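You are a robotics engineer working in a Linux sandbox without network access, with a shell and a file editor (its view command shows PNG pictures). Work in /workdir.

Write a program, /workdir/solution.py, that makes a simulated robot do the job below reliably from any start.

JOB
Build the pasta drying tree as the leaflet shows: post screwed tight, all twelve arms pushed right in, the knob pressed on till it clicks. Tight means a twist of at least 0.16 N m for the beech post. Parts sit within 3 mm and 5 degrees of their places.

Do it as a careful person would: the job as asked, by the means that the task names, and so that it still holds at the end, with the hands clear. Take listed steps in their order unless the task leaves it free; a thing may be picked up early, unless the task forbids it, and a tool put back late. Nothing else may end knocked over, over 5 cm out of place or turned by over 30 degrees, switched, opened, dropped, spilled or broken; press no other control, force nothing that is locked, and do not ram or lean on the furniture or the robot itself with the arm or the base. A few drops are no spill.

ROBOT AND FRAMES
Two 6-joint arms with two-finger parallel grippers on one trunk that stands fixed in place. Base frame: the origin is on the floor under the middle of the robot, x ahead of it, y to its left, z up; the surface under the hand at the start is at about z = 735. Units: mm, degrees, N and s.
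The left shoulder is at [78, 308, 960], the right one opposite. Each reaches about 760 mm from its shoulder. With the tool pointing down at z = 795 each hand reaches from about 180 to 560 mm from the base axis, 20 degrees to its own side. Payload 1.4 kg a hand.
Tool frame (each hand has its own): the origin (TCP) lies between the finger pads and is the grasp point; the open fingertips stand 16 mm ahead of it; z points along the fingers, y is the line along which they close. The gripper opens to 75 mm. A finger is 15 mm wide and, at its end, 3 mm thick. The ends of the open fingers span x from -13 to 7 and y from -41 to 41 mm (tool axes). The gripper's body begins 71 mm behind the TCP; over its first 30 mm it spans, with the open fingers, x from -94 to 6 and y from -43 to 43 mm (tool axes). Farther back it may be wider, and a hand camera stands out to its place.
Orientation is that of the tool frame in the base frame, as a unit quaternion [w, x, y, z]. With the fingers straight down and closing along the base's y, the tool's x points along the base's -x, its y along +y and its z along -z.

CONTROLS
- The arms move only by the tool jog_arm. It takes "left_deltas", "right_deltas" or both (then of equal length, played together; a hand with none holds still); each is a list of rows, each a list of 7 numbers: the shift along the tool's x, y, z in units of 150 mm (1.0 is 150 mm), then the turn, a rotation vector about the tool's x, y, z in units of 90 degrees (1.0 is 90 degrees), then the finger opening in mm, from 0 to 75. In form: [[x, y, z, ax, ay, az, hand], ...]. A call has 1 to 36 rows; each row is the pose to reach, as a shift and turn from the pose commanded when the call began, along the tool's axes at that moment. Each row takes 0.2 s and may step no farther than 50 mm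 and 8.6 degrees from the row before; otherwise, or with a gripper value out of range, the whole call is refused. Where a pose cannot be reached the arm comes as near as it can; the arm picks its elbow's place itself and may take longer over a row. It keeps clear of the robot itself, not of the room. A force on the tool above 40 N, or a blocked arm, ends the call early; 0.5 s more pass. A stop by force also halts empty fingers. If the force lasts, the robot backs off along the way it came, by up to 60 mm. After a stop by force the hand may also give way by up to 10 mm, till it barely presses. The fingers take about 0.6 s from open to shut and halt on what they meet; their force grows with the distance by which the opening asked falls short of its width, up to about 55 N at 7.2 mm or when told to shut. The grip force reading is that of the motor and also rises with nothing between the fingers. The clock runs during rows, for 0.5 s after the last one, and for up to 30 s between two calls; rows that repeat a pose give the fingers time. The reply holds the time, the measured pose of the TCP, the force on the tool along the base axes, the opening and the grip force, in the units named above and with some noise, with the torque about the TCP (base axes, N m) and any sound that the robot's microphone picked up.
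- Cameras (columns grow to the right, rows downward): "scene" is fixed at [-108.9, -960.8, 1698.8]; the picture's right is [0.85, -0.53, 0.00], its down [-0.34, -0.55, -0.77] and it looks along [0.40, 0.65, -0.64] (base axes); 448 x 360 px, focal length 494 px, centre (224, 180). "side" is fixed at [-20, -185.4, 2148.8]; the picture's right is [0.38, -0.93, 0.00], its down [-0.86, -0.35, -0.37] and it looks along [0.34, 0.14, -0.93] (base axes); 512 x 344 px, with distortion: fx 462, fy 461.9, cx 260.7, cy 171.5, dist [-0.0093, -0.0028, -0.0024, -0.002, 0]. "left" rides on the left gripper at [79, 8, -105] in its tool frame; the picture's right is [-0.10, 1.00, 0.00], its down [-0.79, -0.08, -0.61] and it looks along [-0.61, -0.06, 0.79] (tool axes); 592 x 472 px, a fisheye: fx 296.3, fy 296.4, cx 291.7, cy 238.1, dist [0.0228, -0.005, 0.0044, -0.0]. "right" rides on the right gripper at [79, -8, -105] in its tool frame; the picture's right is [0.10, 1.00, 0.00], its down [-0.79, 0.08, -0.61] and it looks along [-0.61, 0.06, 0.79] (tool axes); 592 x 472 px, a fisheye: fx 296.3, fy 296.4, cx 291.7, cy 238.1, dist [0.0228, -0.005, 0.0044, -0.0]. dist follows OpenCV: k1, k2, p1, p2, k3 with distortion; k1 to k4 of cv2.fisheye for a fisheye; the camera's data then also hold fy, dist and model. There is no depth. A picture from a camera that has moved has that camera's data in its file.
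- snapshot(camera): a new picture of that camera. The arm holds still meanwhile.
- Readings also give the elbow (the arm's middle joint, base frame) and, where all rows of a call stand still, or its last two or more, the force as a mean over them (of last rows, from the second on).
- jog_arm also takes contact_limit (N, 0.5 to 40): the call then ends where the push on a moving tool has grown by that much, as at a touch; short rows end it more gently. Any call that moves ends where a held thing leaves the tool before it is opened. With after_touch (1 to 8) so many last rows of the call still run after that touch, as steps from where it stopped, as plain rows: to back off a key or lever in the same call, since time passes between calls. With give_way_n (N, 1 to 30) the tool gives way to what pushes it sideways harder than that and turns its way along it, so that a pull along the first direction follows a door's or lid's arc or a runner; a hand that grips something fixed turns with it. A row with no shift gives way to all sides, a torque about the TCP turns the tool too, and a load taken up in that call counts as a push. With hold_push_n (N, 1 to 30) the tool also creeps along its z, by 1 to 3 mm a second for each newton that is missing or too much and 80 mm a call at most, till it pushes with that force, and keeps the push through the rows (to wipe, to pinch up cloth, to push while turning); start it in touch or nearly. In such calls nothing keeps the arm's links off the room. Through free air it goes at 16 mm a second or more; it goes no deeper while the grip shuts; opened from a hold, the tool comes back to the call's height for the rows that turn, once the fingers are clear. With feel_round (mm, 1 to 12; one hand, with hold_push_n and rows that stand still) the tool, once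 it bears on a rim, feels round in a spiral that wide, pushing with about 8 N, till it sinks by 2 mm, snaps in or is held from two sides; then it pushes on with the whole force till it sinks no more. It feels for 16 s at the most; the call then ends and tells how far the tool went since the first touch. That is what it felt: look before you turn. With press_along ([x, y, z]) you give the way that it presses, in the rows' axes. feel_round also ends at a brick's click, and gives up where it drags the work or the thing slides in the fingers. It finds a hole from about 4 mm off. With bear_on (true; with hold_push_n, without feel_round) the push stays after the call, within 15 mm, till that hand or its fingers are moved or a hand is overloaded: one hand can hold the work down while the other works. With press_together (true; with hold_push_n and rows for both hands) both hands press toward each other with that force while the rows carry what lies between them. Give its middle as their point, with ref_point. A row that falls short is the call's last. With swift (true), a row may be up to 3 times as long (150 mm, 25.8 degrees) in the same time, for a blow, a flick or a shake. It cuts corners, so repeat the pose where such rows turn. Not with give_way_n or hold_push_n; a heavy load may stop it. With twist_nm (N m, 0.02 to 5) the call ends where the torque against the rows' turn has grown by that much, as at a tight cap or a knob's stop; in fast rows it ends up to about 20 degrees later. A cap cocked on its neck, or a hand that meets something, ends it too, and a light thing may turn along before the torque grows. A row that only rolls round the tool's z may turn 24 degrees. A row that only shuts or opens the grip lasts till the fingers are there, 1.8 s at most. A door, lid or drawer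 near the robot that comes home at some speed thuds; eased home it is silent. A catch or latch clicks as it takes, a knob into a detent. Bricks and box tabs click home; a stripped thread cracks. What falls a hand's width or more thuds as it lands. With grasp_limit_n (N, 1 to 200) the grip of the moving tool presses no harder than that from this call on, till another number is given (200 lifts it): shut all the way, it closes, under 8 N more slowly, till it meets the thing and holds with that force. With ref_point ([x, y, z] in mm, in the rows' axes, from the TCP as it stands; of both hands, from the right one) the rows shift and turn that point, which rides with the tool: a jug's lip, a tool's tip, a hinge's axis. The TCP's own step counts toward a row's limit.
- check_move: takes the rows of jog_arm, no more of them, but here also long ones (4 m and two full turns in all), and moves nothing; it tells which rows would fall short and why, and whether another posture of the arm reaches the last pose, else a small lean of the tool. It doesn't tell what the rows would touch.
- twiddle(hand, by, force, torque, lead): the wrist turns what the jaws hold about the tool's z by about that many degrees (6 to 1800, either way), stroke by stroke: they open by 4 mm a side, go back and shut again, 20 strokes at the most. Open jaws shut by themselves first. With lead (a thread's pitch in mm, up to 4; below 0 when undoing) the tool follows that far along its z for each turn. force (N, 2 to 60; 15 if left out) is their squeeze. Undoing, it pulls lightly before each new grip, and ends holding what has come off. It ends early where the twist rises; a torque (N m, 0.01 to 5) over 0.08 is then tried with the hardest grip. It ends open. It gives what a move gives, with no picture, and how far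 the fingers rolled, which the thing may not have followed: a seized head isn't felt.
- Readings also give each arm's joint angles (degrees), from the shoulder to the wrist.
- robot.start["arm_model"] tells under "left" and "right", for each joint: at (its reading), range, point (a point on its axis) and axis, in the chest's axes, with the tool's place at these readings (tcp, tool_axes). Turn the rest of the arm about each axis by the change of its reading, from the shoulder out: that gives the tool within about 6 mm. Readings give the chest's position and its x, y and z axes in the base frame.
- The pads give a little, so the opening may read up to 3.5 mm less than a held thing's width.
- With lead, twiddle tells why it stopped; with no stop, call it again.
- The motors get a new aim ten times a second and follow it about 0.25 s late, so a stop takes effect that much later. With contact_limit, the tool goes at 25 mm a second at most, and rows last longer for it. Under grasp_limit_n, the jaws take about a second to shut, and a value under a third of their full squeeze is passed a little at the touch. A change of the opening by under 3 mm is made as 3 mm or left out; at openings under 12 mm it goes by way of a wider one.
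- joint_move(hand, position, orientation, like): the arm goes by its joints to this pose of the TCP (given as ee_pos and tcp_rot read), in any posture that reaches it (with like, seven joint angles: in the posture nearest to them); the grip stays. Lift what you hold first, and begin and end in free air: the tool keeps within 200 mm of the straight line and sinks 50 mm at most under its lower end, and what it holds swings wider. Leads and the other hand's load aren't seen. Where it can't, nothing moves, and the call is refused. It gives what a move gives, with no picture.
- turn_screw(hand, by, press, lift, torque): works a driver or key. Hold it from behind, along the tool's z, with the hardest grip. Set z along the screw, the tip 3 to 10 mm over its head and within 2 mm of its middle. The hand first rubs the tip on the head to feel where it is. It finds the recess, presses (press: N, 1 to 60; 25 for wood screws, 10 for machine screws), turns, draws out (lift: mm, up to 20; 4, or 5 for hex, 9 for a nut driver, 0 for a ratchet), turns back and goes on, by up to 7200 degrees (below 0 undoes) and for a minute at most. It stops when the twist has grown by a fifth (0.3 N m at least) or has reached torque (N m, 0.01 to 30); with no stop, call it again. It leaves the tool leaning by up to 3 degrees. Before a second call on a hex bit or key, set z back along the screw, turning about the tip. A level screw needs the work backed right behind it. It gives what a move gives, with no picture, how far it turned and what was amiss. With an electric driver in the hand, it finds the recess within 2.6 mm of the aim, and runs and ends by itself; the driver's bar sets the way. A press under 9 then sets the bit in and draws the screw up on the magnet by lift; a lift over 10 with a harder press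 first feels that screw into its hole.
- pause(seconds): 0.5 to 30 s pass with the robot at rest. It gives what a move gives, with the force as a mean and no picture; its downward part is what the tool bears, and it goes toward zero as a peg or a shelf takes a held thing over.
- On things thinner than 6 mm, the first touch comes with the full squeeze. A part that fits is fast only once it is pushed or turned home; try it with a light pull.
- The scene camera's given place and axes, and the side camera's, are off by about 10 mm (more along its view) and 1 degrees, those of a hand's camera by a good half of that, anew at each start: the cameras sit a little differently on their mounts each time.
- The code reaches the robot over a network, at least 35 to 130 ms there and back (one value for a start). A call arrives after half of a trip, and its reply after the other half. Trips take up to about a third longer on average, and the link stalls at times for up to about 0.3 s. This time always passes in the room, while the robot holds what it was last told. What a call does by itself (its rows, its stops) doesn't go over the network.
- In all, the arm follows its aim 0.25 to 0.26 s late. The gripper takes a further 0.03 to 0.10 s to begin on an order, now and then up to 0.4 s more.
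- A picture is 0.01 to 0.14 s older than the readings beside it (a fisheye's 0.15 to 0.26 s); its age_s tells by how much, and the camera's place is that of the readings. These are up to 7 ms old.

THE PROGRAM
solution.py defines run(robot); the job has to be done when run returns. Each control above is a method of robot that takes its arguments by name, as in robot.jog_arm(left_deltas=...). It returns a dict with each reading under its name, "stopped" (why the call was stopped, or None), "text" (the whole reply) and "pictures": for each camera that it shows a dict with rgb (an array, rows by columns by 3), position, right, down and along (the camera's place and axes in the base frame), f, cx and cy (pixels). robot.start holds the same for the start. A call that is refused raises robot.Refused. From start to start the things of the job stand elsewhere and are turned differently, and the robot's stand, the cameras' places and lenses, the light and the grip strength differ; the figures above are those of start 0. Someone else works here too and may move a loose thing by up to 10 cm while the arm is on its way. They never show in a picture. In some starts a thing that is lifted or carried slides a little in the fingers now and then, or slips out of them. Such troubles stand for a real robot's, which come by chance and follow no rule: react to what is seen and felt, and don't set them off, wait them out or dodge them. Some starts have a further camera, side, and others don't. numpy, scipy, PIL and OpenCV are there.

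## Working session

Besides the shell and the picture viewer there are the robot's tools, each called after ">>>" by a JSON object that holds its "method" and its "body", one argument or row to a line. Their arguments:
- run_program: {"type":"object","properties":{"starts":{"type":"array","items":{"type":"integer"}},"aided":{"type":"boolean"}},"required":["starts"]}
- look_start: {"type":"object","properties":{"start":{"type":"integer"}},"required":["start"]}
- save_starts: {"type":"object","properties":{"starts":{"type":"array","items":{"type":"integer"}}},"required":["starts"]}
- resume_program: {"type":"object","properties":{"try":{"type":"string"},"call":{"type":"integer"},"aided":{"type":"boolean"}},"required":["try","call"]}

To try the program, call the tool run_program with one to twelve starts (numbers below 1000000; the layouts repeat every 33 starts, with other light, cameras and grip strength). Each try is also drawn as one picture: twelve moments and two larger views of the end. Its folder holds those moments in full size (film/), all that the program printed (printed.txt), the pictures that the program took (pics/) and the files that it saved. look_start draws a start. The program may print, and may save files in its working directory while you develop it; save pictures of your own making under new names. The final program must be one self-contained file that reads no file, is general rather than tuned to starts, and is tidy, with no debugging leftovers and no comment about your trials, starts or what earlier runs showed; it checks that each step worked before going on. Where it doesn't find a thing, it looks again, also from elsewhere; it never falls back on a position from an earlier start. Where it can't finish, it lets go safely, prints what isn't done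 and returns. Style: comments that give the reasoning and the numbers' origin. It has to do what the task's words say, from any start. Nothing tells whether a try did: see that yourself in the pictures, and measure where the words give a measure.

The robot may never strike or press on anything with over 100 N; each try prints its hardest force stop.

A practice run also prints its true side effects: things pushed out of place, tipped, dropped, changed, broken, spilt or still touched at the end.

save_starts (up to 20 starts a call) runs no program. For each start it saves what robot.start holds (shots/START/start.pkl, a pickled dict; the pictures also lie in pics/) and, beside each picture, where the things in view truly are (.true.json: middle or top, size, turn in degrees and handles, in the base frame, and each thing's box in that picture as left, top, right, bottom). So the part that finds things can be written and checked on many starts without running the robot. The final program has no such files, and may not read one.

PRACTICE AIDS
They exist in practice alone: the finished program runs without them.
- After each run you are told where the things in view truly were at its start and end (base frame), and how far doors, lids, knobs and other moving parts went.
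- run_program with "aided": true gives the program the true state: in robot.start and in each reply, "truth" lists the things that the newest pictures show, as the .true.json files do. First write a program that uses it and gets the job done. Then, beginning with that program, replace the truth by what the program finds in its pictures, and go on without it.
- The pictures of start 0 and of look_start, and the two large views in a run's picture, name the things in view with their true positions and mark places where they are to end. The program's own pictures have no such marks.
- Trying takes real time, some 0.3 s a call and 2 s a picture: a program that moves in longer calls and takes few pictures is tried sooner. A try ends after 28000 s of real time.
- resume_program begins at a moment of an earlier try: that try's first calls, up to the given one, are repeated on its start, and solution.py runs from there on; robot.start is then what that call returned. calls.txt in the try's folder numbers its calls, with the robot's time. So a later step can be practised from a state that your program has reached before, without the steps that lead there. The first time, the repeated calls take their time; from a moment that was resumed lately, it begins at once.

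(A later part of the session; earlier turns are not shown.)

```bash
cd /workdir && cat > cal3.py <<'E'
import pickle,sys
exec(open('src/p1_base.py').read()); np.set_printoptions(precision=2,suppress=True,linewidth=220)
def mountof(side):
    m=np.array([1,side,1]); return along([-0.609,-0.0596,0.791]*m,[79.1,7.8,-104.5]*m,[-0.0973,0.9953,0]*m*side)
N=dict(o=(6,3.),m=(3,4.),r=(3,.5),k=(6,np.array([.3,.3,.1,.02,.02,.2])),g=(6,.7),G=(6,.5),b=(6,.5),s=(6,1.5),B=(3,3.),A=(3,1.),h=(12,.5),H=(12,.3),T=(3,3.),W=(3,1.),L=(9,1.5),D=(15,.5),c=(1,.01),F=(3,.5),E=(9,.2))
def rots(v): return Rotation.from_rotvec(v*RAD).as_matrix()
def about(p,v): R=rots(v); return frame(R,p-(R@p[...,None])[...,0])
def fit(D,side,terms,show=False,floor=(.15,.03)):
    q=np.array([d['q'] for d in D]); T,P,A=chain(side,q); G=np.array([weight_torques(*chain(side,x)) for x in q]); sg_=np.sign(q-np.array([d['prev'] for d in D]))
    rel=np.array([d['rel'] for d in D]); rack=D[0]['rack']; M=mountof(side)
    W=np.array([np.linalg.cholesky(np.linalg.inv(d['C']*.3+np.diag([floor[0]**2]*3+[floor[1]**2]*3))).T for d in D])
    terms='omrk'+terms; sl={}; n=0; sg=[]
    for t in terms: sl[t]=slice(n,n+N[t][0]); n+=N[t][0]; sg+=list(np.ones(N[t][0])*N[t][1])
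    sg=np.array(sg)
    # moment of the hand's weight at the wrist, in the tool frame
    mom=np.cross(np.array([-35,0,-85.])-WRIST,T[:,2,:3]*-9.81e-3*.7)
    def errs(x):
        X={t:x[s] for t,s in sl.items()}; dq=X['o']+0*q
        if 'g' in X: dq=dq+X['g']*G
        if 'G' in X: dq=dq+X['G']*np.tanh(G/.05)
        if 'b' in X: dq=dq+X['b']*sg_
        if 's' in X: dq=dq+X['s']*(q-[0,25,90,50,90,0])*RAD
        if 'h' in X: dq=dq+X['h'][:6]*np.sin(q*RAD)+X['h'][6:]*np.cos(q*RAD)
        if 'H' in X: dq=dq+X['H'][:6]*np.sin(2*q*RAD)+X['H'][6:]*np.cos(2*q*RAD)
        S=T
        if 'T' in X: S=S@frame(p=X['T'])
        if 'W' in X: S=S@frame(rot(X['W']))
        if 'F' in X: S=S@about(WRIST+0*mom,mom*X['F'])
        for j in range(5,-1,-1):
            S=about(P[:,j],A[:,j]*dq[:,j:j+1])@S
            if j>0 and ('D' in X or 'L' in X or 'E' in X):
                a=A[:,j]; u=unit(np.cross(a,A[:,j-1])) if j in(1,4,5) else unit(P[:,j]-P[:,j-1]); w=np.cross(a,u)
                if 'D' in X: S=about(P[:,j],u*X['D'][3*j-3]+w*X['D'][3*j-2])@S
                if 'L' in X and j in(2,3,4): S=shifted(S,u*X['L'][3*j-6]+w*X['L'][3*j-5]+a*X['L'][3*j-4])
        if 'A' in X: S=swung(frame(),SHOULDER*[1,side,1],X['A'])@S
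        if 'B' in X: S=shifted(S,X['B'])
        S=S@M@frame(rot(X['r']),X['m'])@(frame(rel[:,:3,:3],place(rel)*(1+X['c'])) if 'c' in X else rel); K=nudged(rack,X['k'])
        return np.c_[place(S)-place(K),rotvec(S[:,:3,:3]@K[:3,:3].T)]
    f=lambda x:(W@errs(x)[...,None]).ravel()
    x=np.zeros(n)
    for it in range(7):
        r=f(x)
        if it<3: J=np.stack([(f(x+1e-3*e*sg)-r)/(1e-3*sg@e) for e in np.eye(n)],1)
        w=1/(1+(r/4)**2) if it>1 else np.ones_like(r)
        x-=np.linalg.solve(J.T@(J*w[:,None])+np.diag(sg**-2.),J.T@(w*r)+x/sg**2)
    r=f(x); cost=(16*np.log(1+(r/4)**2)).sum()+((x/sg)**2).sum(); E=errs(x)
    if show: print(side,len(D),round(cost),np.sqrt(np.mean(E**2,0)),' '.join(f'{t}{x[s]}' for t,s in sl.items() if t in show))
    return cost,np.sqrt(np.mean(E**2,0)),E,q,G
if __name__=='__main__':
    ts=sys.argv[1].split(','); R=[]
    for s in sys.argv[3:]:
        A_=pickle.load(open(f'cal2_{s}.pkl','rb'))
        for h,side in(('left',1),('right',-1)):
            D=[d for d in A_ if d['h']==h]; R.append([np.r_[fit(D,side,t,sys.argv[2] if len(ts)==1 else '')[:2]] for t in ts])
    for t,r in zip(ts,np.mean(R,0)): print(t,r)
E
python3 cal3.py ,g,gBA,gBAG,gBAb,gBAs,gBAh,gBAH,gBAD,gBAL,gBAc,gBAF,gBAhDL - 1 3 9 22 28 29
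```

```text
 [2362.53    1.57    1.25    1.19    0.38    0.66    0.26]
g [1919.57    1.06    1.31    0.98    0.36    0.64    0.25]
gBA [1198.32    0.82    0.9     0.71    0.28    0.48    0.24]
gBAG [1123.68    0.79    0.85    0.7     0.27    0.48    0.24]
gBAb [1013.44    0.8     0.73    0.66    0.27    0.49    0.24]
gBAs [1054.96    0.81    0.86    0.67    0.27    0.43    0.19]
gBAh [1003.33    0.8     0.81    0.66    0.27    0.43    0.18]
gBAH [1031.92    0.82    0.82    0.67    0.27    0.42    0.19]
gBAD [1083.86    0.79    0.85    0.71    0.26    0.46    0.21]
gBAL [1141.29    0.76    0.87    0.67    0.27    0.48    0.24]
gBAc [1176.96    0.77    0.88    0.68    0.28    0.48    0.24]
gBAF [1181.36    0.82    0.88    0.71    0.27    0.48    0.24]
gBAhDL [907.01   0.74   0.78   0.64   0.26   0.41   0.17]
```

```bash
cd /workdir && python3 cal3.py gBAbs ogbsBA 1 3 9 22 28 29; python3 cal3.py gBAbs,gBAbsG,gBAbsh,gBAbsH,gBAbsD,gBAbsL,gBAbsc,gBAbsF,gBAbsT,gBAbsW - 1 3 9 22 28 29
```

```text
1 34 871 [0.79 0.81 0.67 0.25 0.31 0.18] o[-0.21 -1.31  0.71  3.85  0.05  1.8 ] g[ 0.    0.14 -0.08  0.59 -0.05 -0.57] B[12.87 -1.19 -9.72] A[ 0.19 -1.34  0.02] b[-0.15 -0.08 -0.01  0.01 -0.07 -0.04] s[ 0.54  0.06  0.16  0.04 -0.44 -0.1 ]
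-1 34 1031 [0.78 0.91 0.59 0.29 0.46 0.15] o[-0.05 -1.36  1.22 -4.39 -0.53 -5.88] g[ 0.    0.08 -0.04  0.61  0.51 -0.18] B[-18.68   3.32  -4.08] A[-0.15 -1.3  -0.01] b[-0.11 -0.04 -0.01 -0.   -0.03 -0.05] s[ 0.51  0.29  0.08  0.13 -0.24 -0.1 ]
1 34 897 [0.92 0.72 0.73 0.35 0.41 0.2 ] o[ 0.23 -0.29  0.54 -2.57  0.97  2.05] g[ 0.    0.09  0.01  0.33  1.75 -1.22] B[-10.62   1.64  -1.99] A[-0.42 -1.58 -0.03] b[-0.1  -0.01 -0.   -0.02 -0.01  0.01] s[ 0.33 -0.02  0.2   0.08  0.42 -0.08]
-1 32 810 [0.8  0.66 0.59 0.25 0.33 0.15] o[ 0.16  0.16 -0.08  0.86 -0.11  3.  ] g[ 0.   -0.02  0.01  0.67  1.21 -0.52] B[ 0.95 -3.52 -3.34] A[-0.13 -0.7   0.02] b[-0.07 -0.02  0.05  0.02 -0.07 -0.01] s[ 0.11  0.48 -0.15 -0.23  0.22 -0.08]
1 34 838 [0.75 0.68 0.63 0.33 0.43 0.15] o[-1.68 -2.38  1.    1.27 -3.97 -2.23] g[ 0.    0.19 -0.1   0.26  0.59 -1.46] B[ 3.38 -2.99 -6.76] A[ 0.12 -0.57  0.19] b[-0.09 -0.01 -0.01 -0.01 -0.07 -0.04] s[ 0.26 -0.93  0.01 -0.16 -0.03 -0.09]
-1 34 887 [0.68 0.65 0.57 0.24 0.5  0.19] o[-0.21 -0.35  1.42 -0.35 -0.63 -2.98] g[ 0.    0.02  0.04  0.77  0.29 -0.32] B[ 2.46  2.77 -3.03] A[-0.35 -1.64 -0.02] b[-0.1  -0.01 -0.01 -0.01 -0.03 -0.06] s[ 0.43  0.76  0.27  0.29 -0.33 -0.12]
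1 34 1039 [1.11 0.74 0.78 0.27 0.48 0.23] o[-0.35 -1.08  1.01  3.13 -0.14 -2.13] g[ 0.    0.11 -0.04  0.64  0.58 -1.52] B[14.34 -4.7  -6.07] A[ 0.45 -1.04  0.04] b[-0.07 -0.06 -0.01 -0.04 -0.02 -0.05] s[ 0.33  0.08  0.15  0.18 -0.21 -0.05]
-1 34 981 [0.98 0.66 0.85 0.32 0.48 0.26] o[-0.12  0.03  0.6   0.93 -0.03  0.77] g[ 0.    0.05  0.03  0.84  0.96 -0.6 ] B[ 5.94  0.05 -1.79] A[ 0.23 -1.5  -0.01] b[-0.12 -0.03 -0.   -0.01 -0.05 -0.03] s[ 0.3   0.31  0.38  0.39  0.03 -0.02]
1 33 847 [0.7  0.57 0.47 0.21 0.52 0.15] o[-0.6   0.56 -0.64 -1.   -1.28 -0.67] g[ 0.   -0.02  0.11  0.72  1.36 -0.53] B[-6.15 -0.58 -2.24] A[-0.19 -1.06  0.07] b[-0.06 -0.01 -0.   -0.03  0.01  0.  ] s[ 0.24  0.63  0.24  0.04  0.06 -0.11]
-1 32 749 [0.47 0.48 0.44 0.23 0.46 0.18] o[-0.05 -0.45  0.46  0.21  0.08 -2.56] g[ 0.    0.15 -0.02  0.75  1.46 -1.12] B[1.66 1.65 1.5 ] A[ 0.22 -1.14 -0.01] b[-0.13  0.01  0.   -0.04 -0.05 -0.03] s[ 0.12 -0.77  0.34  0.4   0.19  0.  ]
1 32 987 [1.04 0.64 0.77 0.2  0.44 0.17] o[ 0.15 -1.    1.28 -1.43  0.02 -0.83] g[ 0.    0.13  0.02  0.59 -0.54 -0.38] B[-1.46  0.19 -3.17] A[ 0.31 -1.62 -0.02] b[-0.1  -0.03 -0.02 -0.07 -0.05 -0.09] s[ 0.56 -0.03  0.41  0.48 -0.76 -0.1 ]
-1 25 389 [0.43 0.44 0.51 0.19 0.32 0.11] o[ 0.14 -0.64  1.06 -1.23  0.48 -0.88] g[ 0.    0.1  -0.01  0.49  1.46 -1.09] B[-3.83  1.34 -2.83] A[-0.35 -1.59  0.02] b[-0.04 -0.05 -0.02 -0.02 -0.02 -0.04] s[ 0.37 -0.13  0.07 -0.03  0.14 -0.09]
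gBAbs [860.59   0.79   0.66   0.63   0.26   0.43   0.18]
gBAbs [860.59   0.79   0.66   0.63   0.26   0.43   0.18]
gBAbsG [798.11   0.75   0.61   0.61   0.26   0.43   0.17]
gBAbsh [799.43   0.75   0.62   0.61   0.26   0.43   0.17]
gBAbsH [783.49   0.75   0.62   0.61   0.26   0.42   0.17]
gBAbsD [792.23   0.75   0.6    0.62   0.25   0.44   0.17]
gBAbsL [816.81   0.74   0.65   0.62   0.26   0.42   0.17]
gBAbsc [854.3    0.79   0.66   0.64   0.26   0.43   0.18]
gBAbsF [849.57   0.79   0.65   0.64   0.26   0.43   0.18]
gBAbsT [859.24   0.79   0.66   0.63   0.26   0.43   0.18]
gBAbsW [859.83   0.79   0.66   0.63   0.26   0.43   0.18]
```

```bash
cd /workdir && python3 - <<'E'
s=open('cal3.py').read()
s=s.replace("E=(9,.2))","E=(9,.2),M=(9,.02),P=(3,1.5))").replace("        if 'B' in X: S=shifted(S,X['B'])\n","        if 'B' in X: S=shifted(S,X['B'])\n        if 'M' in X: S=shifted(S,(place(T)-[400,side*250,800])@X['M'].reshape(3,3).T)\n").replace("B=(3,3.)","B=(3,15.)")
open('cal3.py','w').write(s)
E
python3 cal3.py gBb,gBAb,gBMb,gBAMb,gBAbs,gBAMbs - 1 3 9 22 28 29
cat > cal4.py <<'E'
from cal3 import *
import matplotlib; matplotlib.use('Agg'); import matplotlib.pyplot as plt
fig,ax=plt.subplots(6,8,figsize=(22,13))
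for s in (1,3,9,22,28,29):
    A_=pickle.load(open(f'cal2_{s}.pkl','rb'))
    for h,side in(('left',1),('right',-1)):
        D=[d for d in A_ if d['h']==h]; c,_,E,q,G=fit(D,side,sys.argv[1]); E=E*[1,side,1,side,1,side]
        eye=np.array([place(inv(d['rel'])) for d in D])@D[0]['rack'][:3,:3].T*[1,side,1]
        for i in range(6):
            for j,x in enumerate(list(q.T)+[eye[:,0],eye[:,1]]): ax[i,j].plot(x,E[:,i],'.',ms=4)
plt.tight_layout(); plt.savefig('v/m.png',dpi=70)
E
python3 cal4.py gBAbs
```

```text
gBb [1306.76    0.85    0.79    0.79    0.35    0.61    0.26]
gBAb [1001.72    0.8     0.73    0.66    0.27    0.49    0.24]
gBMb [1131.87    0.74    0.7     0.63    0.32    0.6     0.25]
gBAMb [898.82   0.7    0.62   0.59   0.26   0.48   0.24]
gBAbs [848.98   0.79   0.66   0.63   0.26   0.43   0.18]
gBAMbs [763.48   0.71   0.61   0.59   0.25   0.42   0.17]Traceback (most recent call last):
  File "/workdir/cal4.py", line 2, in <module>
    import matplotlib; matplotlib.use('Agg'); import matplotlib.pyplot as plt
    ^^^^^^^^^^^^^^^^^
ModuleNotFoundError: No module named 'matplotlib'
```

```bash
cd /workdir && cat > plot.py <<'E'
import numpy as np,cv2
def grid(cells,out,w=220,h=170):
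    """cells: rows of (title,[(x,y),...])"""
    W=np.full((h*len(cells),w*max(map(len,cells)),3),255,np.uint8); cols=[(200,0,0),(0,140,0),(0,0,220),(0,150,200),(180,0,180),(150,150,0),(0,0,0),(120,120,120)]
    for i,row in enumerate(cells):
        for j,(t,ser) in enumerate(row):
            x=np.concatenate([s[0] for s in ser]); y=np.concatenate([s[1] for s in ser]); x0,x1,y0,y1=x.min(),x.max()+1e-9,y.min(),y.max()+1e-9
            im=W[i*h:(i+1)*h,j*w:(j+1)*w]; im[0]=im[:,0]=180
            if y0<0<y1: im[int(h-6-(0-y0)/(y1-y0)*(h-26))]=200
            for k,(a,b) in enumerate(ser):
                for u,v in zip(a,b): cv2.circle(im,(int(4+(u-x0)/(x1-x0)*(w-8)),int(h-6-(v-y0)/(y1-y0)*(h-26))),1,cols[k%8],-1)
            cv2.putText(im,f'{t} x{x0:.3g}..{x1:.3g} y{y0:.2g}..{y1:.2g}',(3,12),0,.36,(0,0,0),1)
    cv2.imwrite(out,W)
E
cat > cal4.py <<'E'
from cal3 import *
import plot
C=[[(f'e{i} '+n,[]) for n in ('j1','j2','j3','j4','j5','j6','ex','ey')] for i in range(6)]
for s in (1,3,9,22,28,29):
    A_=pickle.load(open(f'cal2_{s}.pkl','rb'))
    for h,side in(('left',1),('right',-1)):
        D=[d for d in A_ if d['h']==h]; c,_,E,q,G=fit(D,side,sys.argv[1]); E=E*[1,side,1,side,1,side]
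        eye=np.array([place(inv(d['rel'])) for d in D])@D[0]['rack'][:3,:3].T*[1,side,1]
        for i in range(6):
            for j,x in enumerate(list(q.T)+[eye[:,0],eye[:,1]]): C[i][j][1].append((x,E[:,i]))
plot.grid(C,'v/m.png')
E
python3 cal4.py gBAbs
```

```text
(no output)
```

View /workdir/v/m.png

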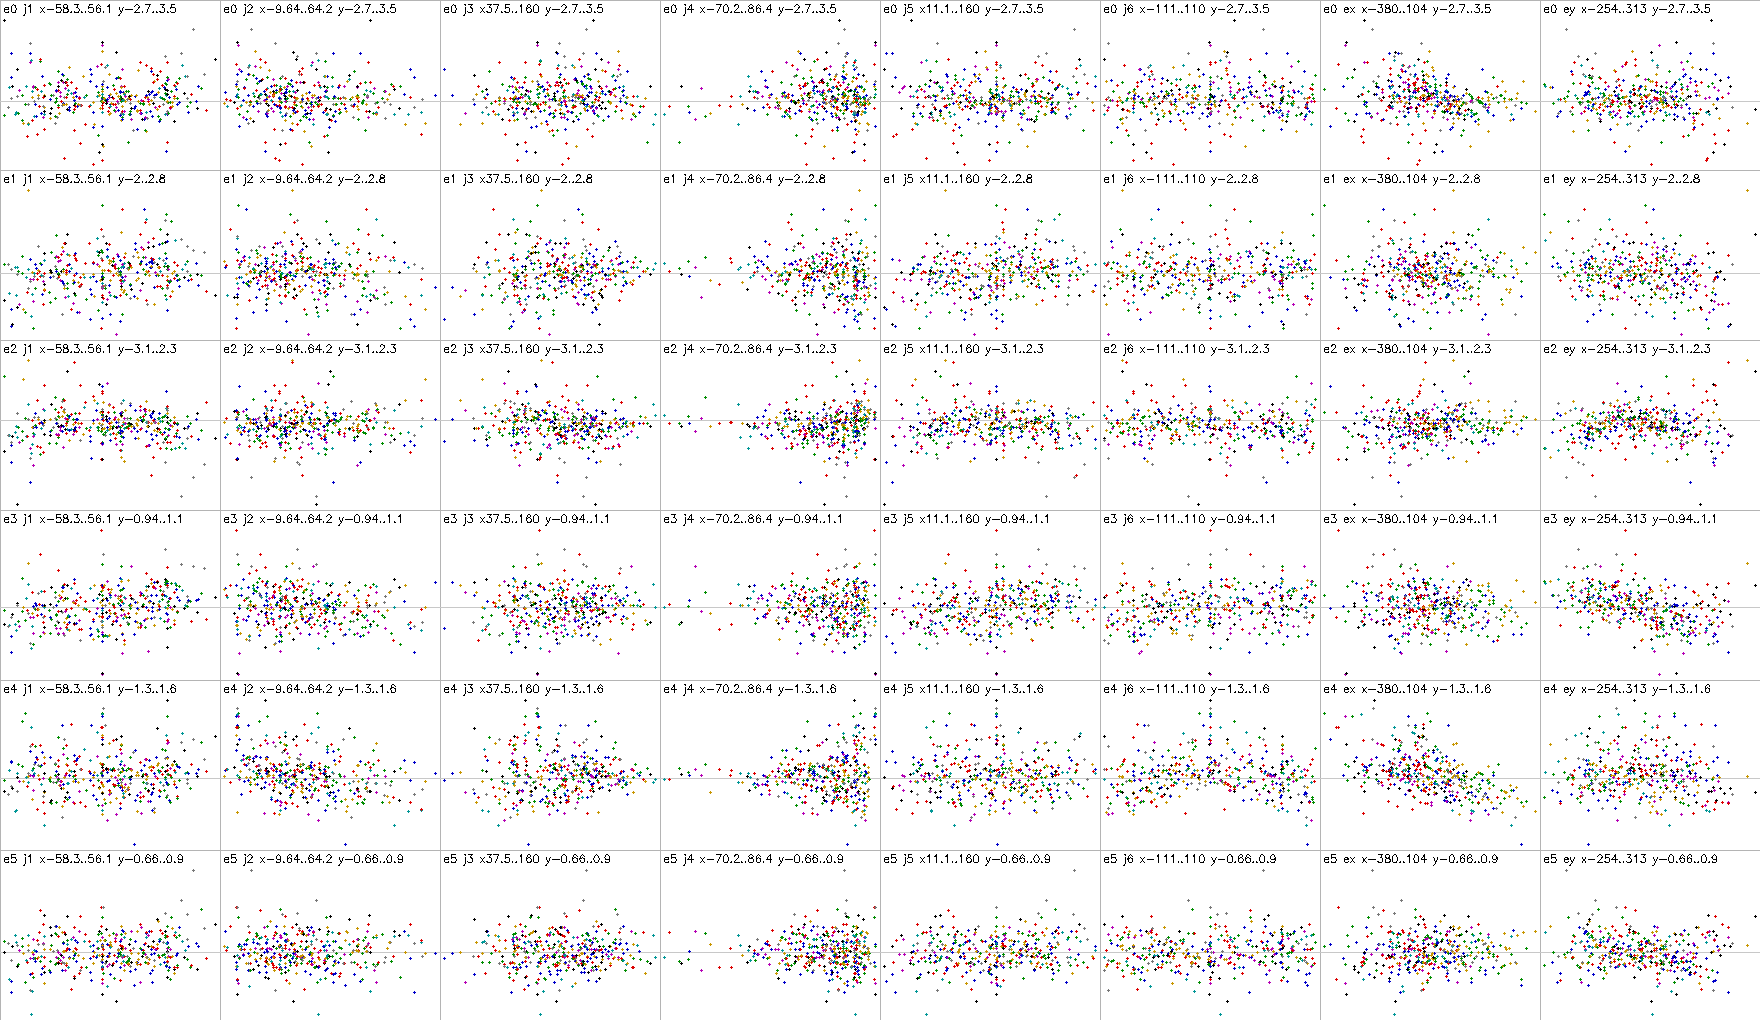

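```bash
cd /workdir && python3 - <<'E'
import pickle,glob,json,numpy as np
from PIL import Image
from cal0 import dowels
best=[]
for s in (1,3,9,22,28,29):
    dw,_=dowels(s); ends=np.array([p+sg*75*a for p,a in dw for sg in (1,-1)])
    for f in glob.glob(f'runs/009_start{s}/pics/*t.json'):
        c=json.load(open(f)); R=np.array([c['right'],c['down'],c['along']]); l=(ends-c['position'])@R.T; d=np.linalg.norm(l,axis=1)
        t=np.arctan2(np.hypot(l[:,0],l[:,1]),l[:,2]); uv=np.array([c['cx'],c['cy']])+c['f']*t[:,None]*l[:,:2]/np.hypot(l[:,0],l[:,1])[:,None]
        ok=(uv[:,1]>60)&(uv[:,1]<190)&(abs(uv[:,0]-296)<200)
        if ok.any(): i=np.argmin(np.where(ok,d,1e9)); best.append((d[i],f,uv[i]))
best.sort(key=lambda b:b[0]); W=Image.new('RGB',(1600,800))
for i,(d,f,uv) in enumerate(best[:8]):
    u,v=uv.astype(int); W.paste(Image.open(f[:-4]+'png').crop((u-50,v-50,u+50,v+50)).resize((400,400),Image.BICUBIC),(i%4*400,i//4*400)); print(round(d),f)
W.save('v/m.png')
E
```

```text
152 runs/009_start28/pics/064_right.json
154 runs/009_start9/pics/130_left.json
163 runs/009_start28/pics/027_left.json
168 runs/009_start9/pics/086_right.json
170 runs/009_start29/pics/054_right.json
175 runs/009_start3/pics/126_right.json
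177 runs/009_start29/pics/098_left.json
178 runs/009_start9/pics/062_left.json
```

View /workdir/v/m.png

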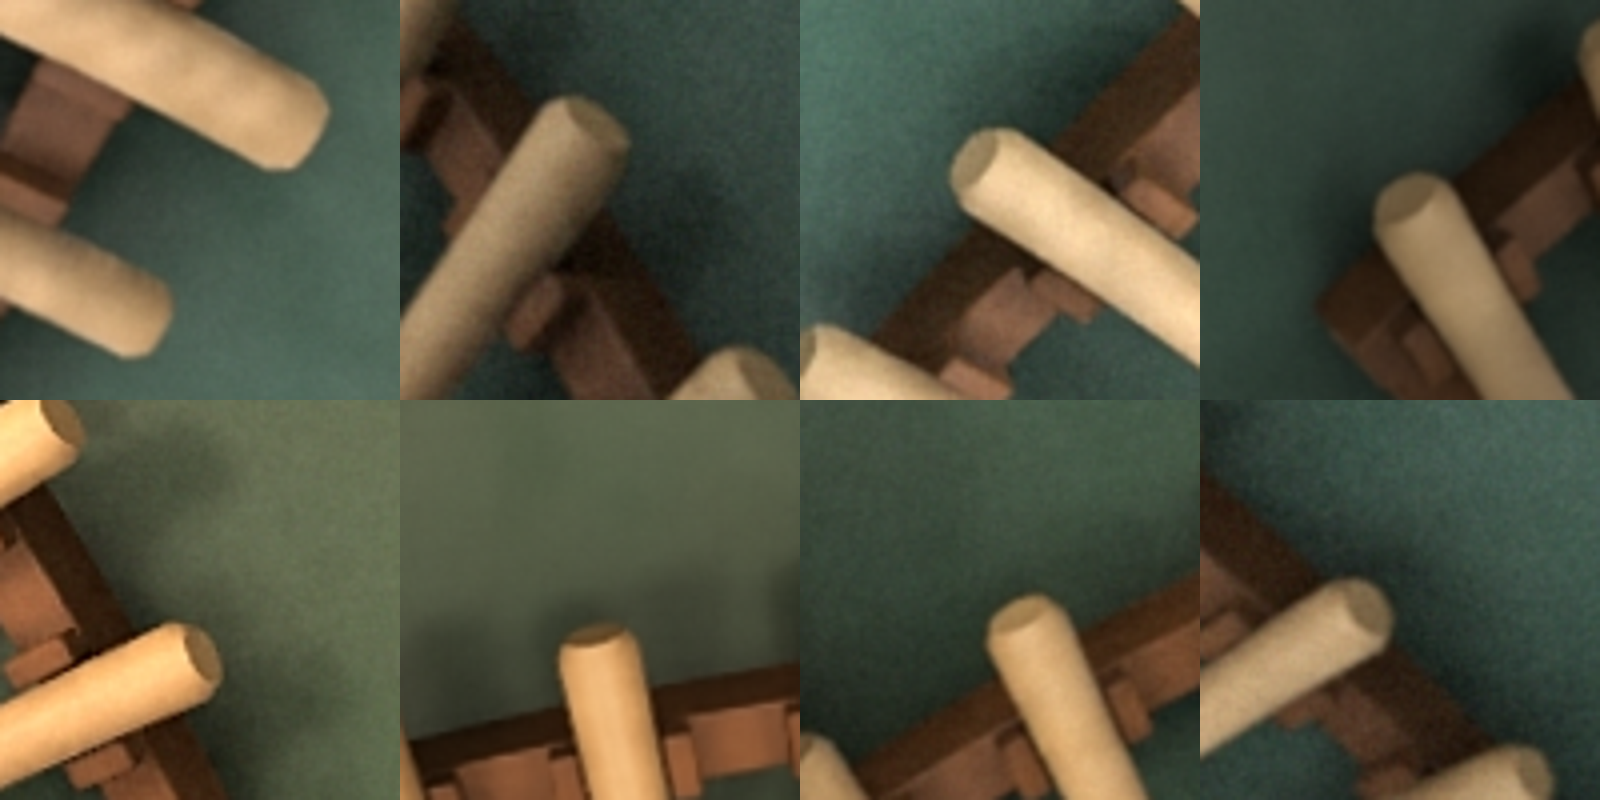

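```bash
cd /workdir && python3 - <<'E'
s=open('src/p2_vision.py').read()
s=s.replace("""        found.append(stretch(colour, end + r * ring, np.cross(axis, ring), ring + outward, on_outline))
""","""        rim = end + r * ring - BEVEL * np.where((abs(side) > abs(face))[:, None], ring, outward)
        found.append(stretch(colour, rim, np.cross(axis, ring), ring + outward, on_outline))
""")
s=s.replace("run = np.linspace(2, length - 2, int","run = np.linspace(3, length - 3, int")
s=s.replace("keep = ~hidden(local, points, self.solids, -0.4)","keep = ~hidden(local, points, self.solids, -BEVEL)")
open('src/p2_vision.py','w').write(s)
s=open('src/p1_base.py').read()
s=s.replace("\nX, Y, Z =","BEVEL = 1.5                                     # all rims are chamfered\n\nX, Y, Z =",1).replace("12.0\n\nBEVEL","12.0\nBEVEL")
open('src/p1_base.py','w').write(s)
s=open('cal2.py').read()
s=s.replace("os.chdir('/workdir')\n","os.chdir('/workdir'); g['BEVEL']=float(os.environ.get('BV',1.5))\n")
open('cal2.py','w').write(s)
s=open('replay.py').read()
s=s.replace("def load(d,extra=()):\n","def load(d,extra=()):\n    f=f'/tmp/dev_sol{os.getpid()}.py'\n").replace("'out=/tmp/dev_sol.py'","'out='+f").replace("open('/tmp/dev_sol.py').read(),'/tmp/dev_sol.py'","open(f).read(),f")
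open('replay.py','w').write(s)
E
for b in 1.0 2.0 1.5; do export BV=$b; (python3 cal2.py 1 3 9 & python3 cal2.py 22 28 29; wait) | tail -2; python3 cal3.py gBb,gBAb,gBAbs,gBAbsc - 1 3 9 22 28 29; done;  python3 cal3.py gBAbs ogbsBA 1 3 9 22 28 29
```

```text
3 67 [0.24 0.14 0.39 0.2  0.25 0.11] 0.14116361080436213
9 68 [0.33 0.15 0.41 0.21 0.25 0.12] 0.16012006339968754
gBb [1065.09    0.74    0.78    0.64    0.26    0.43    0.18]
gBAb [775.83   0.71   0.68   0.52   0.18   0.33   0.16]
gBAbs [690.86   0.69   0.63   0.53   0.17   0.31   0.13]
gBAbsc [687.13   0.68   0.63   0.53   0.18   0.31   0.13]
3 67 [0.21 0.14 0.39 0.19 0.25 0.11] 0.13006113124692903
9 68 [0.32 0.15 0.41 0.2  0.25 0.11] 0.14659978415375885
gBb [1009.23    0.82    0.8     0.66    0.23    0.37    0.14]
gBAb [760.71   0.81   0.69   0.58   0.16   0.29   0.13]
gBAbs [721.2    0.8    0.66   0.59   0.16   0.28   0.12]
gBAbsc [718.04   0.79   0.65   0.59   0.16   0.28   0.12]
3 67 [0.21 0.14 0.39 0.2  0.25 0.11] 0.13213537946195153
9 68 [0.32 0.15 0.4  0.2  0.24 0.11] 0.1520565286726057
gBb [996.94   0.75   0.79   0.62   0.23   0.38   0.15]
gBAb [729.12   0.73   0.68   0.52   0.16   0.29   0.14]
gBAbs [671.49   0.71   0.64   0.53   0.16   0.27   0.12]
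gBAbsc [668.34   0.7    0.63   0.53   0.16   0.28   0.12]
1 34 628 [0.61 0.66 0.42 0.12 0.25 0.12] o[-0.26 -0.61  0.25  3.83  0.05  1.78] g[ 0.    0.12 -0.05  0.5   0.48 -0.04] B[13.92 -1.72 -6.36] A[ 0.2  -1.05  0.03] b[-0.14 -0.07  0.    0.   -0.07 -0.04] s[ 0.21 -0.28 -0.03 -0.   -0.19 -0.03]
-1 34 824 [0.8  0.85 0.38 0.13 0.35 0.13] o[-0.2  -1.08  0.52 -4.21 -0.55 -5.94] g[ 0.    0.13 -0.07  0.52  0.05 -0.36] B[-19.47   4.41   0.39] A[-0.12 -0.81 -0.02] b[-0.11 -0.04 -0.01 -0.01 -0.03 -0.05] s[ 0.13 -0.52 -0.    0.08 -0.38 -0.02]
1 34 680 [0.75 0.74 0.39 0.23 0.28 0.14] o[ 0.22  0.21  0.43 -2.64  0.95  2.08] g[ 0.    0.09 -0.03  0.39  1.48 -0.64] B[-10.72   0.63   0.06] A[-0.09 -1.47 -0.02] b[-0.1  -0.02  0.01 -0.02 -0.   -0.01] s[ 0.12 -0.34  0.06  0.08  0.28 -0.02]
-1 33 641 [0.6  0.73 0.73 0.15 0.17 0.09] o[ 0.18  0.7  -0.12  0.5  -0.07  2.97] g[ 0.   -0.04  0.05  0.67  1.48 -0.77] B[ 1.1  -3.89 -2.15] A[-0.01 -0.8   0.02] b[-0.06 -0.03  0.04  0.01 -0.07  0.  ] s[ 0.07  0.57 -0.08 -0.04  0.39 -0.06]
1 34 619 [0.67 0.61 0.42 0.19 0.3  0.12] o[-1.7  -1.65  0.51  1.25 -3.92 -2.26] g[ 0.    0.17 -0.07  0.28  0.59 -0.72] B[ 3.71 -2.98 -3.95] A[-0.07 -0.32  0.19] b[-0.09 -0.02 -0.01 -0.01 -0.06 -0.05] s[ 0.02 -0.94 -0.09 -0.17 -0.   -0.01]
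-1 34 713 [0.67 0.6  0.39 0.13 0.34 0.13] o[-0.34  0.2   1.06 -0.35 -0.64 -3.03] g[0.   0.01 0.03 0.83 0.09 0.01] B[3.15 3.21 0.85] A[-0.25 -1.25 -0.04] b[-0.1  -0.   -0.01 -0.01 -0.03 -0.05] s[ 0.17  0.44  0.18  0.3  -0.42 -0.05]
1 33 931 [1.02 0.8  0.82 0.25 0.33 0.19] o[-0.32 -0.55  0.72  3.19 -0.12 -2.15] g[ 0.    0.06 -0.    0.53  0.94 -0.85] B[15.22 -3.98 -4.78] A[ 0.19 -0.81  0.04] b[-0.07 -0.05  0.01 -0.01 -0.03 -0.05] s[ 0.18  0.15 -0.03  0.05 -0.04 -0.01]
-1 34 686 [0.76 0.61 0.54 0.18 0.31 0.16] o[-0.15  0.21  0.61  1.04 -0.01  0.82] g[ 0.    0.06 -0.    0.81  0.92 -0.39] B[ 7.02  0.51 -0.67] A[ 0.12 -1.33 -0.02] b[-0.11 -0.04  0.01 -0.   -0.04 -0.03] s[ 0.15  0.    0.12  0.15 -0.03  0.02]
1 33 598 [0.65 0.51 0.27 0.11 0.29 0.1 ] o[-0.61  0.24 -0.65 -0.79 -1.26 -0.64] g[ 0.    0.03  0.08  0.62  1.44 -0.25] B[-5.48 -1.37 -1.91] A[-0.04 -0.81  0.07] b[-0.06 -0.01  0.   -0.03 -0.02 -0.02] s[ 0.12  0.23  0.11 -0.1   0.21 -0.04]
-1 32 557 [0.35 0.48 0.35 0.09 0.22 0.11] o[-0.    0.19  0.4   0.31  0.07 -2.45] g[ 0.    0.06 -0.01  0.68  1.41 -0.88] B[1.58 1.69 0.31] A[ 0.04 -1.17 -0.  ] b[-0.11  0.   -0.   -0.04 -0.03 -0.03] s[ 0.12 -0.19  0.24  0.25  0.25 -0.01]
1 32 878 [1.12 0.7  1.   0.13 0.29 0.14] o[ 0.24  0.3   0.39 -1.39  0.01 -0.85] g[ 0.    0.06  0.08  0.52 -0.06 -0.21] B[-1.58  1.44  0.86] A[ 0.14 -1.28 -0.03] b[-0.11 -0.01 -0.03 -0.06 -0.04 -0.05] s[ 0.23 -0.07  0.23  0.31 -0.52 -0.04]
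-1 25 304 [0.47 0.34 0.6  0.16 0.18 0.06] o[ 0.14 -0.76  1.01 -1.16  0.48 -0.92] g[ 0.    0.14 -0.04  0.41  1.51 -0.25] B[-3.12  0.2  -0.43] A[-0.07 -1.22  0.02] b[-0.04 -0.05 -0.02 -0.01 -0.03 -0.02] s[ 0.16 -0.64 -0.05 -0.07  0.23 -0.03]
gBAbs [671.49   0.71   0.64   0.53   0.16   0.27   0.12]
```

```bash
cd /workdir && sed -i 's/return cost,np.sqrt(np.mean(E\*\*2,0)),E,q,G/return cost,np.sqrt(np.mean(E**2,0)),E,q,G,{t:x[s] for t,s in sl.items()}/' cal3.py && cat > cal5.py <<'E'
from cal3 import *
F=[]
for s in (1,3,9,22,28,29):
    A_=pickle.load(open(f'cal2_{s}.pkl','rb'))
    for h,side in(('left',1),('right',-1)):
        D=[d for d in A_ if d['h']==h]; X_=fit(D,side,'gBAb')[-1]; F.append((side,X_)); print(X_['m'],X_['r'],D[0]['mount'])
for k in 'ogbAB': print(k,np.mean([x[k]*([1,s,1] if k=='B' else 1) for s,x in F],0),np.std([x[k] for s,x in F],0))
def err(side,x,p):
    T=frame(TOOL_DOWN,np.array(p)*[1,side,1]); q=joints_for(side,T); dq=x['o']+x['g']*weight_torques(*chain(side,q))
    S=shifted(swung(frame(),SHOULDER*[1,side,1],x['A'])@chain(side,q+dq)[0],x['B']); return (place(S)-place(T))*[1,side,1]
R=[]
for px in (250,300,350,400,450):
  for py in (0,100,200,300,400):
    for pz in (750,820,900):
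        if np.hypot(px-60,py-300)>450: continue
        e=np.array([err(s,x,(px,py,pz)) for s,x in F]); R.append((norm(e.std(0)),px,py,pz,e.mean(0),e.std(0)))
for r in sorted(R,key=lambda r:r[0])[:6]: print(r)
E
python3 cal5.py
```

```text
[-1.58  0.71 -3.42] [ 0.14 -0.03 -0.02] [-2.03  0.88 -2.47  0.16  0.04 -0.14]
[ 3.31  6.09 -3.29] [ 0.26  0.18 -0.21] [ 2.36  6.38 -2.69  0.2   0.41 -0.38]
[ 0.29 -2.22 -0.19] [-0.41  0.11 -0.01] [ 1.05 -2.3   0.6  -0.42 -0.07  0.33]
[ 1.26 -2.16 -6.8 ] [-0.47 -0.02  0.04] [ 0.23 -2.81 -4.87 -0.42  0.19 -0.26]
[1.82 5.52 7.  ] [ 0.1  -0.1  -0.06] [ 1.06  4.89  8.13 -0.05  0.17 -0.25]
[-1.95 -2.35 -4.71] [-0.19 -0.05 -0.05] [-2.8  -2.38 -3.88 -0.18  0.19 -0.42]
[ 4.42  1.33 -5.08] [ 0.54  0.11 -0.03] [ 4.35  0.98 -3.83  0.49  0.22  0.18]
[ 4.33 -3.03  7.83] [-0.33 -0.21 -0.32] [ 3.7  -3.56  8.85 -0.4  -0.1  -0.4 ]
[ 2.95 -3.32  6.95] [-0.19  0.13  0.  ] [ 2.82 -3.62  8.57 -0.18  0.21  0.08]
[-4.76  4.29 11.59] [-0.53  0.14  0.21] [-5.28  4.11 12.67 -0.56  0.34 -0.11]
[-3.03  1.83 -7.86] [-0.21  0.47  0.52] [-2.85  1.56 -5.52 -0.09  0.43  0.79]
[ 2.83 -4.92 -3.49] [ 0.24 -0.09 -0.21] [ 2.31 -5.49 -2.53  0.25  0.05 -0.44]
o [-0.23  0.31  0.08 -0.02 -0.42 -0.87] [0.52 0.45 0.34 2.19 1.19 2.41]
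g [ 0.    0.03  0.03  0.48  0.89 -0.67] [0.   0.02 0.03 0.15 0.11 0.42]
b [-0.09 -0.02  0.   -0.01 -0.03 -0.04] [0.03 0.02 0.01 0.02 0.02 0.02]
A [ 0.01 -0.98  0.02] [0.13 0.29 0.06]
B [-0.06 -1.1  -1.01] [9.4  2.52 2.14]
(np.float64(1.19786211699731), 450, 300, 820, array([-0.33,  0.15,  0.84]), array([0.65, 0.41, 0.92]))
(np.float64(1.2371702831602616), 450, 300, 900, array([-0.57,  0.08,  0.77]), array([0.74, 0.42, 0.9 ]))
(np.float64(1.2646394440339828), 450, 300, 750, array([-0.04,  0.22,  0.93]), array([0.65, 0.46, 0.98]))
(np.float64(1.2681360876479646), 400, 300, 820, array([-0.27, -0.07,  0.89]), array([0.65, 0.73, 0.81]))
(np.float64(1.2687768973740081), 400, 300, 900, array([-0.62, -0.14,  0.78]), array([0.69, 0.72, 0.79]))
(np.float64(1.370151920475811), 400, 300, 750, array([ 0.12, -0.  ,  1.01]), array([0.71, 0.76, 0.89]))
```

```bash
cd /workdir && cat > lag.py <<'E'
import json,glob,sys,plot
exec(open('src/p1_base.py').read()); np.set_printoptions(precision=2,suppress=True,linewidth=220)
def pose(r,h): w=r[h+'_tcp_rot']; return frame(Rotation.from_quat(w[1:]+w[:1]).as_matrix(),r[h+'_ee_pos'])
def series(d,h):
    side=1 if h=='left' else -1; L=[json.loads(l) for l in open(d+'/calls.jsonl')]; T=pose(L[0]['r'],h); q=joints_for(side,T); told=q; out=[]
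    for l in L[1:]:
        if l['name']!='jog_arm' or 'refused' in l['r']: continue
        if h+'_deltas' in l['kw']:
            x=np.array(l['kw'][h+'_deltas'][-1]); T=T@frame(rot(x[3:6]*90),x[:3]*150)
        if l['r']['stopped'] or any('reach' in k for k in l['r']): break
        q2=joints_for(side,pose(l['r'],h)); t2=joints_for(side,T); out.append((l['n'],told,t2,q,q2,l['r'][h+'_gripper_width'],h+'_deltas' in l['kw'])); q,told=q2,t2
    return out
if __name__=='__main__':
  C=[[(f'lag{j+1} {n}',[]) for j in range(6)] for n in ('dq','q','G','still')]
  for d in glob.glob('runs/009_*'):
    for h in ('left','right'):
        S=series(d,h); big=[s for s in S if norm(s[2]-s[1])>1]; st=[s for s in S if norm(s[2]-s[1])<.01]
        dq=np.array([s[2]-s[1] for s in big]); lag=np.array([s[2]-s[4] for s in big]); q=np.array([s[4] for s in big]); G=np.array([weight_torques(*chain(1,x)) for x in q])
        print(d,h,'band',np.median(lag*np.sign(dq),0),'mean',np.mean(lag,0),'rest',np.std(lag-np.median(lag*np.sign(dq),0)*np.sign(dq),0),'creep',np.std([s[4]-s[3] for s in st],0))
        for j in range(6):
            C[0][j][1].append((np.clip(dq[:,j],-30,30),lag[:,j])); C[1][j][1].append((q[:,j],lag[:,j])); C[2][j][1].append((G[:,j],lag[:,j])); C[3][j][1].append((np.array([(s[1]-s[3])[j] for s in st]),np.array([(s[4]-s[3])[j] for s in st])))
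  plot.grid(C,'v/m.png',280,220)
E
python3 lag.py
```

```text
runs/009_start3 left band [0.01 0.12 0.02 0.21 0.27 0.3 ] mean [-0.06  0.02 -0.12  0.08 -0.06 -0.05] rest [0.16 0.24 0.32 0.23 0.16 0.24] creep [0.03 0.06 0.08 0.1  0.06 0.08]
runs/009_start3 right band [ 0.06  0.03 -0.05  0.09  0.34  0.27] mean [ 0.04  0.06 -0.07  0.01  0.04 -0.05] rest [0.15 0.18 0.26 0.24 0.2  0.23] creep [0.03 0.06 0.06 0.06 0.04 0.08]
runs/009_start9 left band [0.07 0.16 0.09 0.25 0.27 0.27] mean [ 0.01 -0.   -0.01 -0.09 -0.07  0.07] rest [0.11 0.18 0.23 0.32 0.17 0.23] creep [0.02 0.03 0.04 0.06 0.04 0.04]
runs/009_start9 right band [0.02 0.13 0.15 0.2  0.25 0.32] mean [ 0.06  0.05 -0.05 -0.13 -0.05  0.04] rest [0.13 0.22 0.21 0.29 0.18 0.19] creep [0.02 0.04 0.05 0.05 0.03 0.02]
runs/009_start29 left band [0.03 0.18 0.04 0.13 0.3  0.19] mean [-0.03  0.13 -0.19  0.09 -0.1   0.  ] rest [0.1  0.26 0.4  0.44 0.16 0.24] creep [0.03 0.06 0.09 0.12 0.06 0.07]
runs/009_start29 right band [-0.01  0.18  0.2   0.25  0.3   0.26] mean [-0.    0.09  0.05 -0.16  0.02 -0.07] rest [0.13 0.22 0.29 0.32 0.18 0.19] creep [0.01 0.01 0.02 0.01 0.   0.01]
runs/009_start1 left band [0.05 0.14 0.21 0.26 0.35 0.33] mean [ 0.01  0.01  0.02 -0.18  0.15  0.08] rest [0.11 0.24 0.29 0.3  0.24 0.17] creep [0.02 0.04 0.05 0.1  0.05 0.04]
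runs/009_start1 right band [0.07 0.13 0.14 0.21 0.25 0.28] mean [ 0.08 -0.03  0.08 -0.11 -0.    0.05] rest [0.1  0.2  0.26 0.31 0.16 0.22] creep [0.03 0.04 0.05 0.07 0.05 0.05]
runs/009_start28 left band [ 0.02  0.23 -0.01  0.16  0.41  0.19] mean [ 0.    0.15 -0.17  0.08 -0.1  -0.07] rest [0.2  0.2  0.25 0.24 0.14 0.28] creep [0.02 0.02 0.03 0.04 0.02 0.02]
runs/009_start28 right band [ 0.02  0.16 -0.02  0.11  0.33  0.31] mean [ 0.02 -0.01 -0.04 -0.02  0.03 -0.04] rest [0.13 0.2  0.29 0.3  0.18 0.23] creep [0.02 0.03 0.06 0.07 0.04 0.02]
runs/009_start22 left band [0.05 0.16 0.09 0.32 0.36 0.36] mean [-0.03 -0.03 -0.02 -0.14 -0.    0.13] rest [0.1  0.2  0.28 0.4  0.2  0.45] creep [0.02 0.05 0.08 0.18 0.03 0.15]
runs/009_start22 right band [0.04 0.13 0.08 0.22 0.28 0.35] mean [ 0.02 -0.08  0.06 -0.02  0.02  0.03] rest [0.09 0.17 0.2  0.27 0.21 0.23] creep [0.02 0.03 0.05 0.05 0.03 0.04]
```

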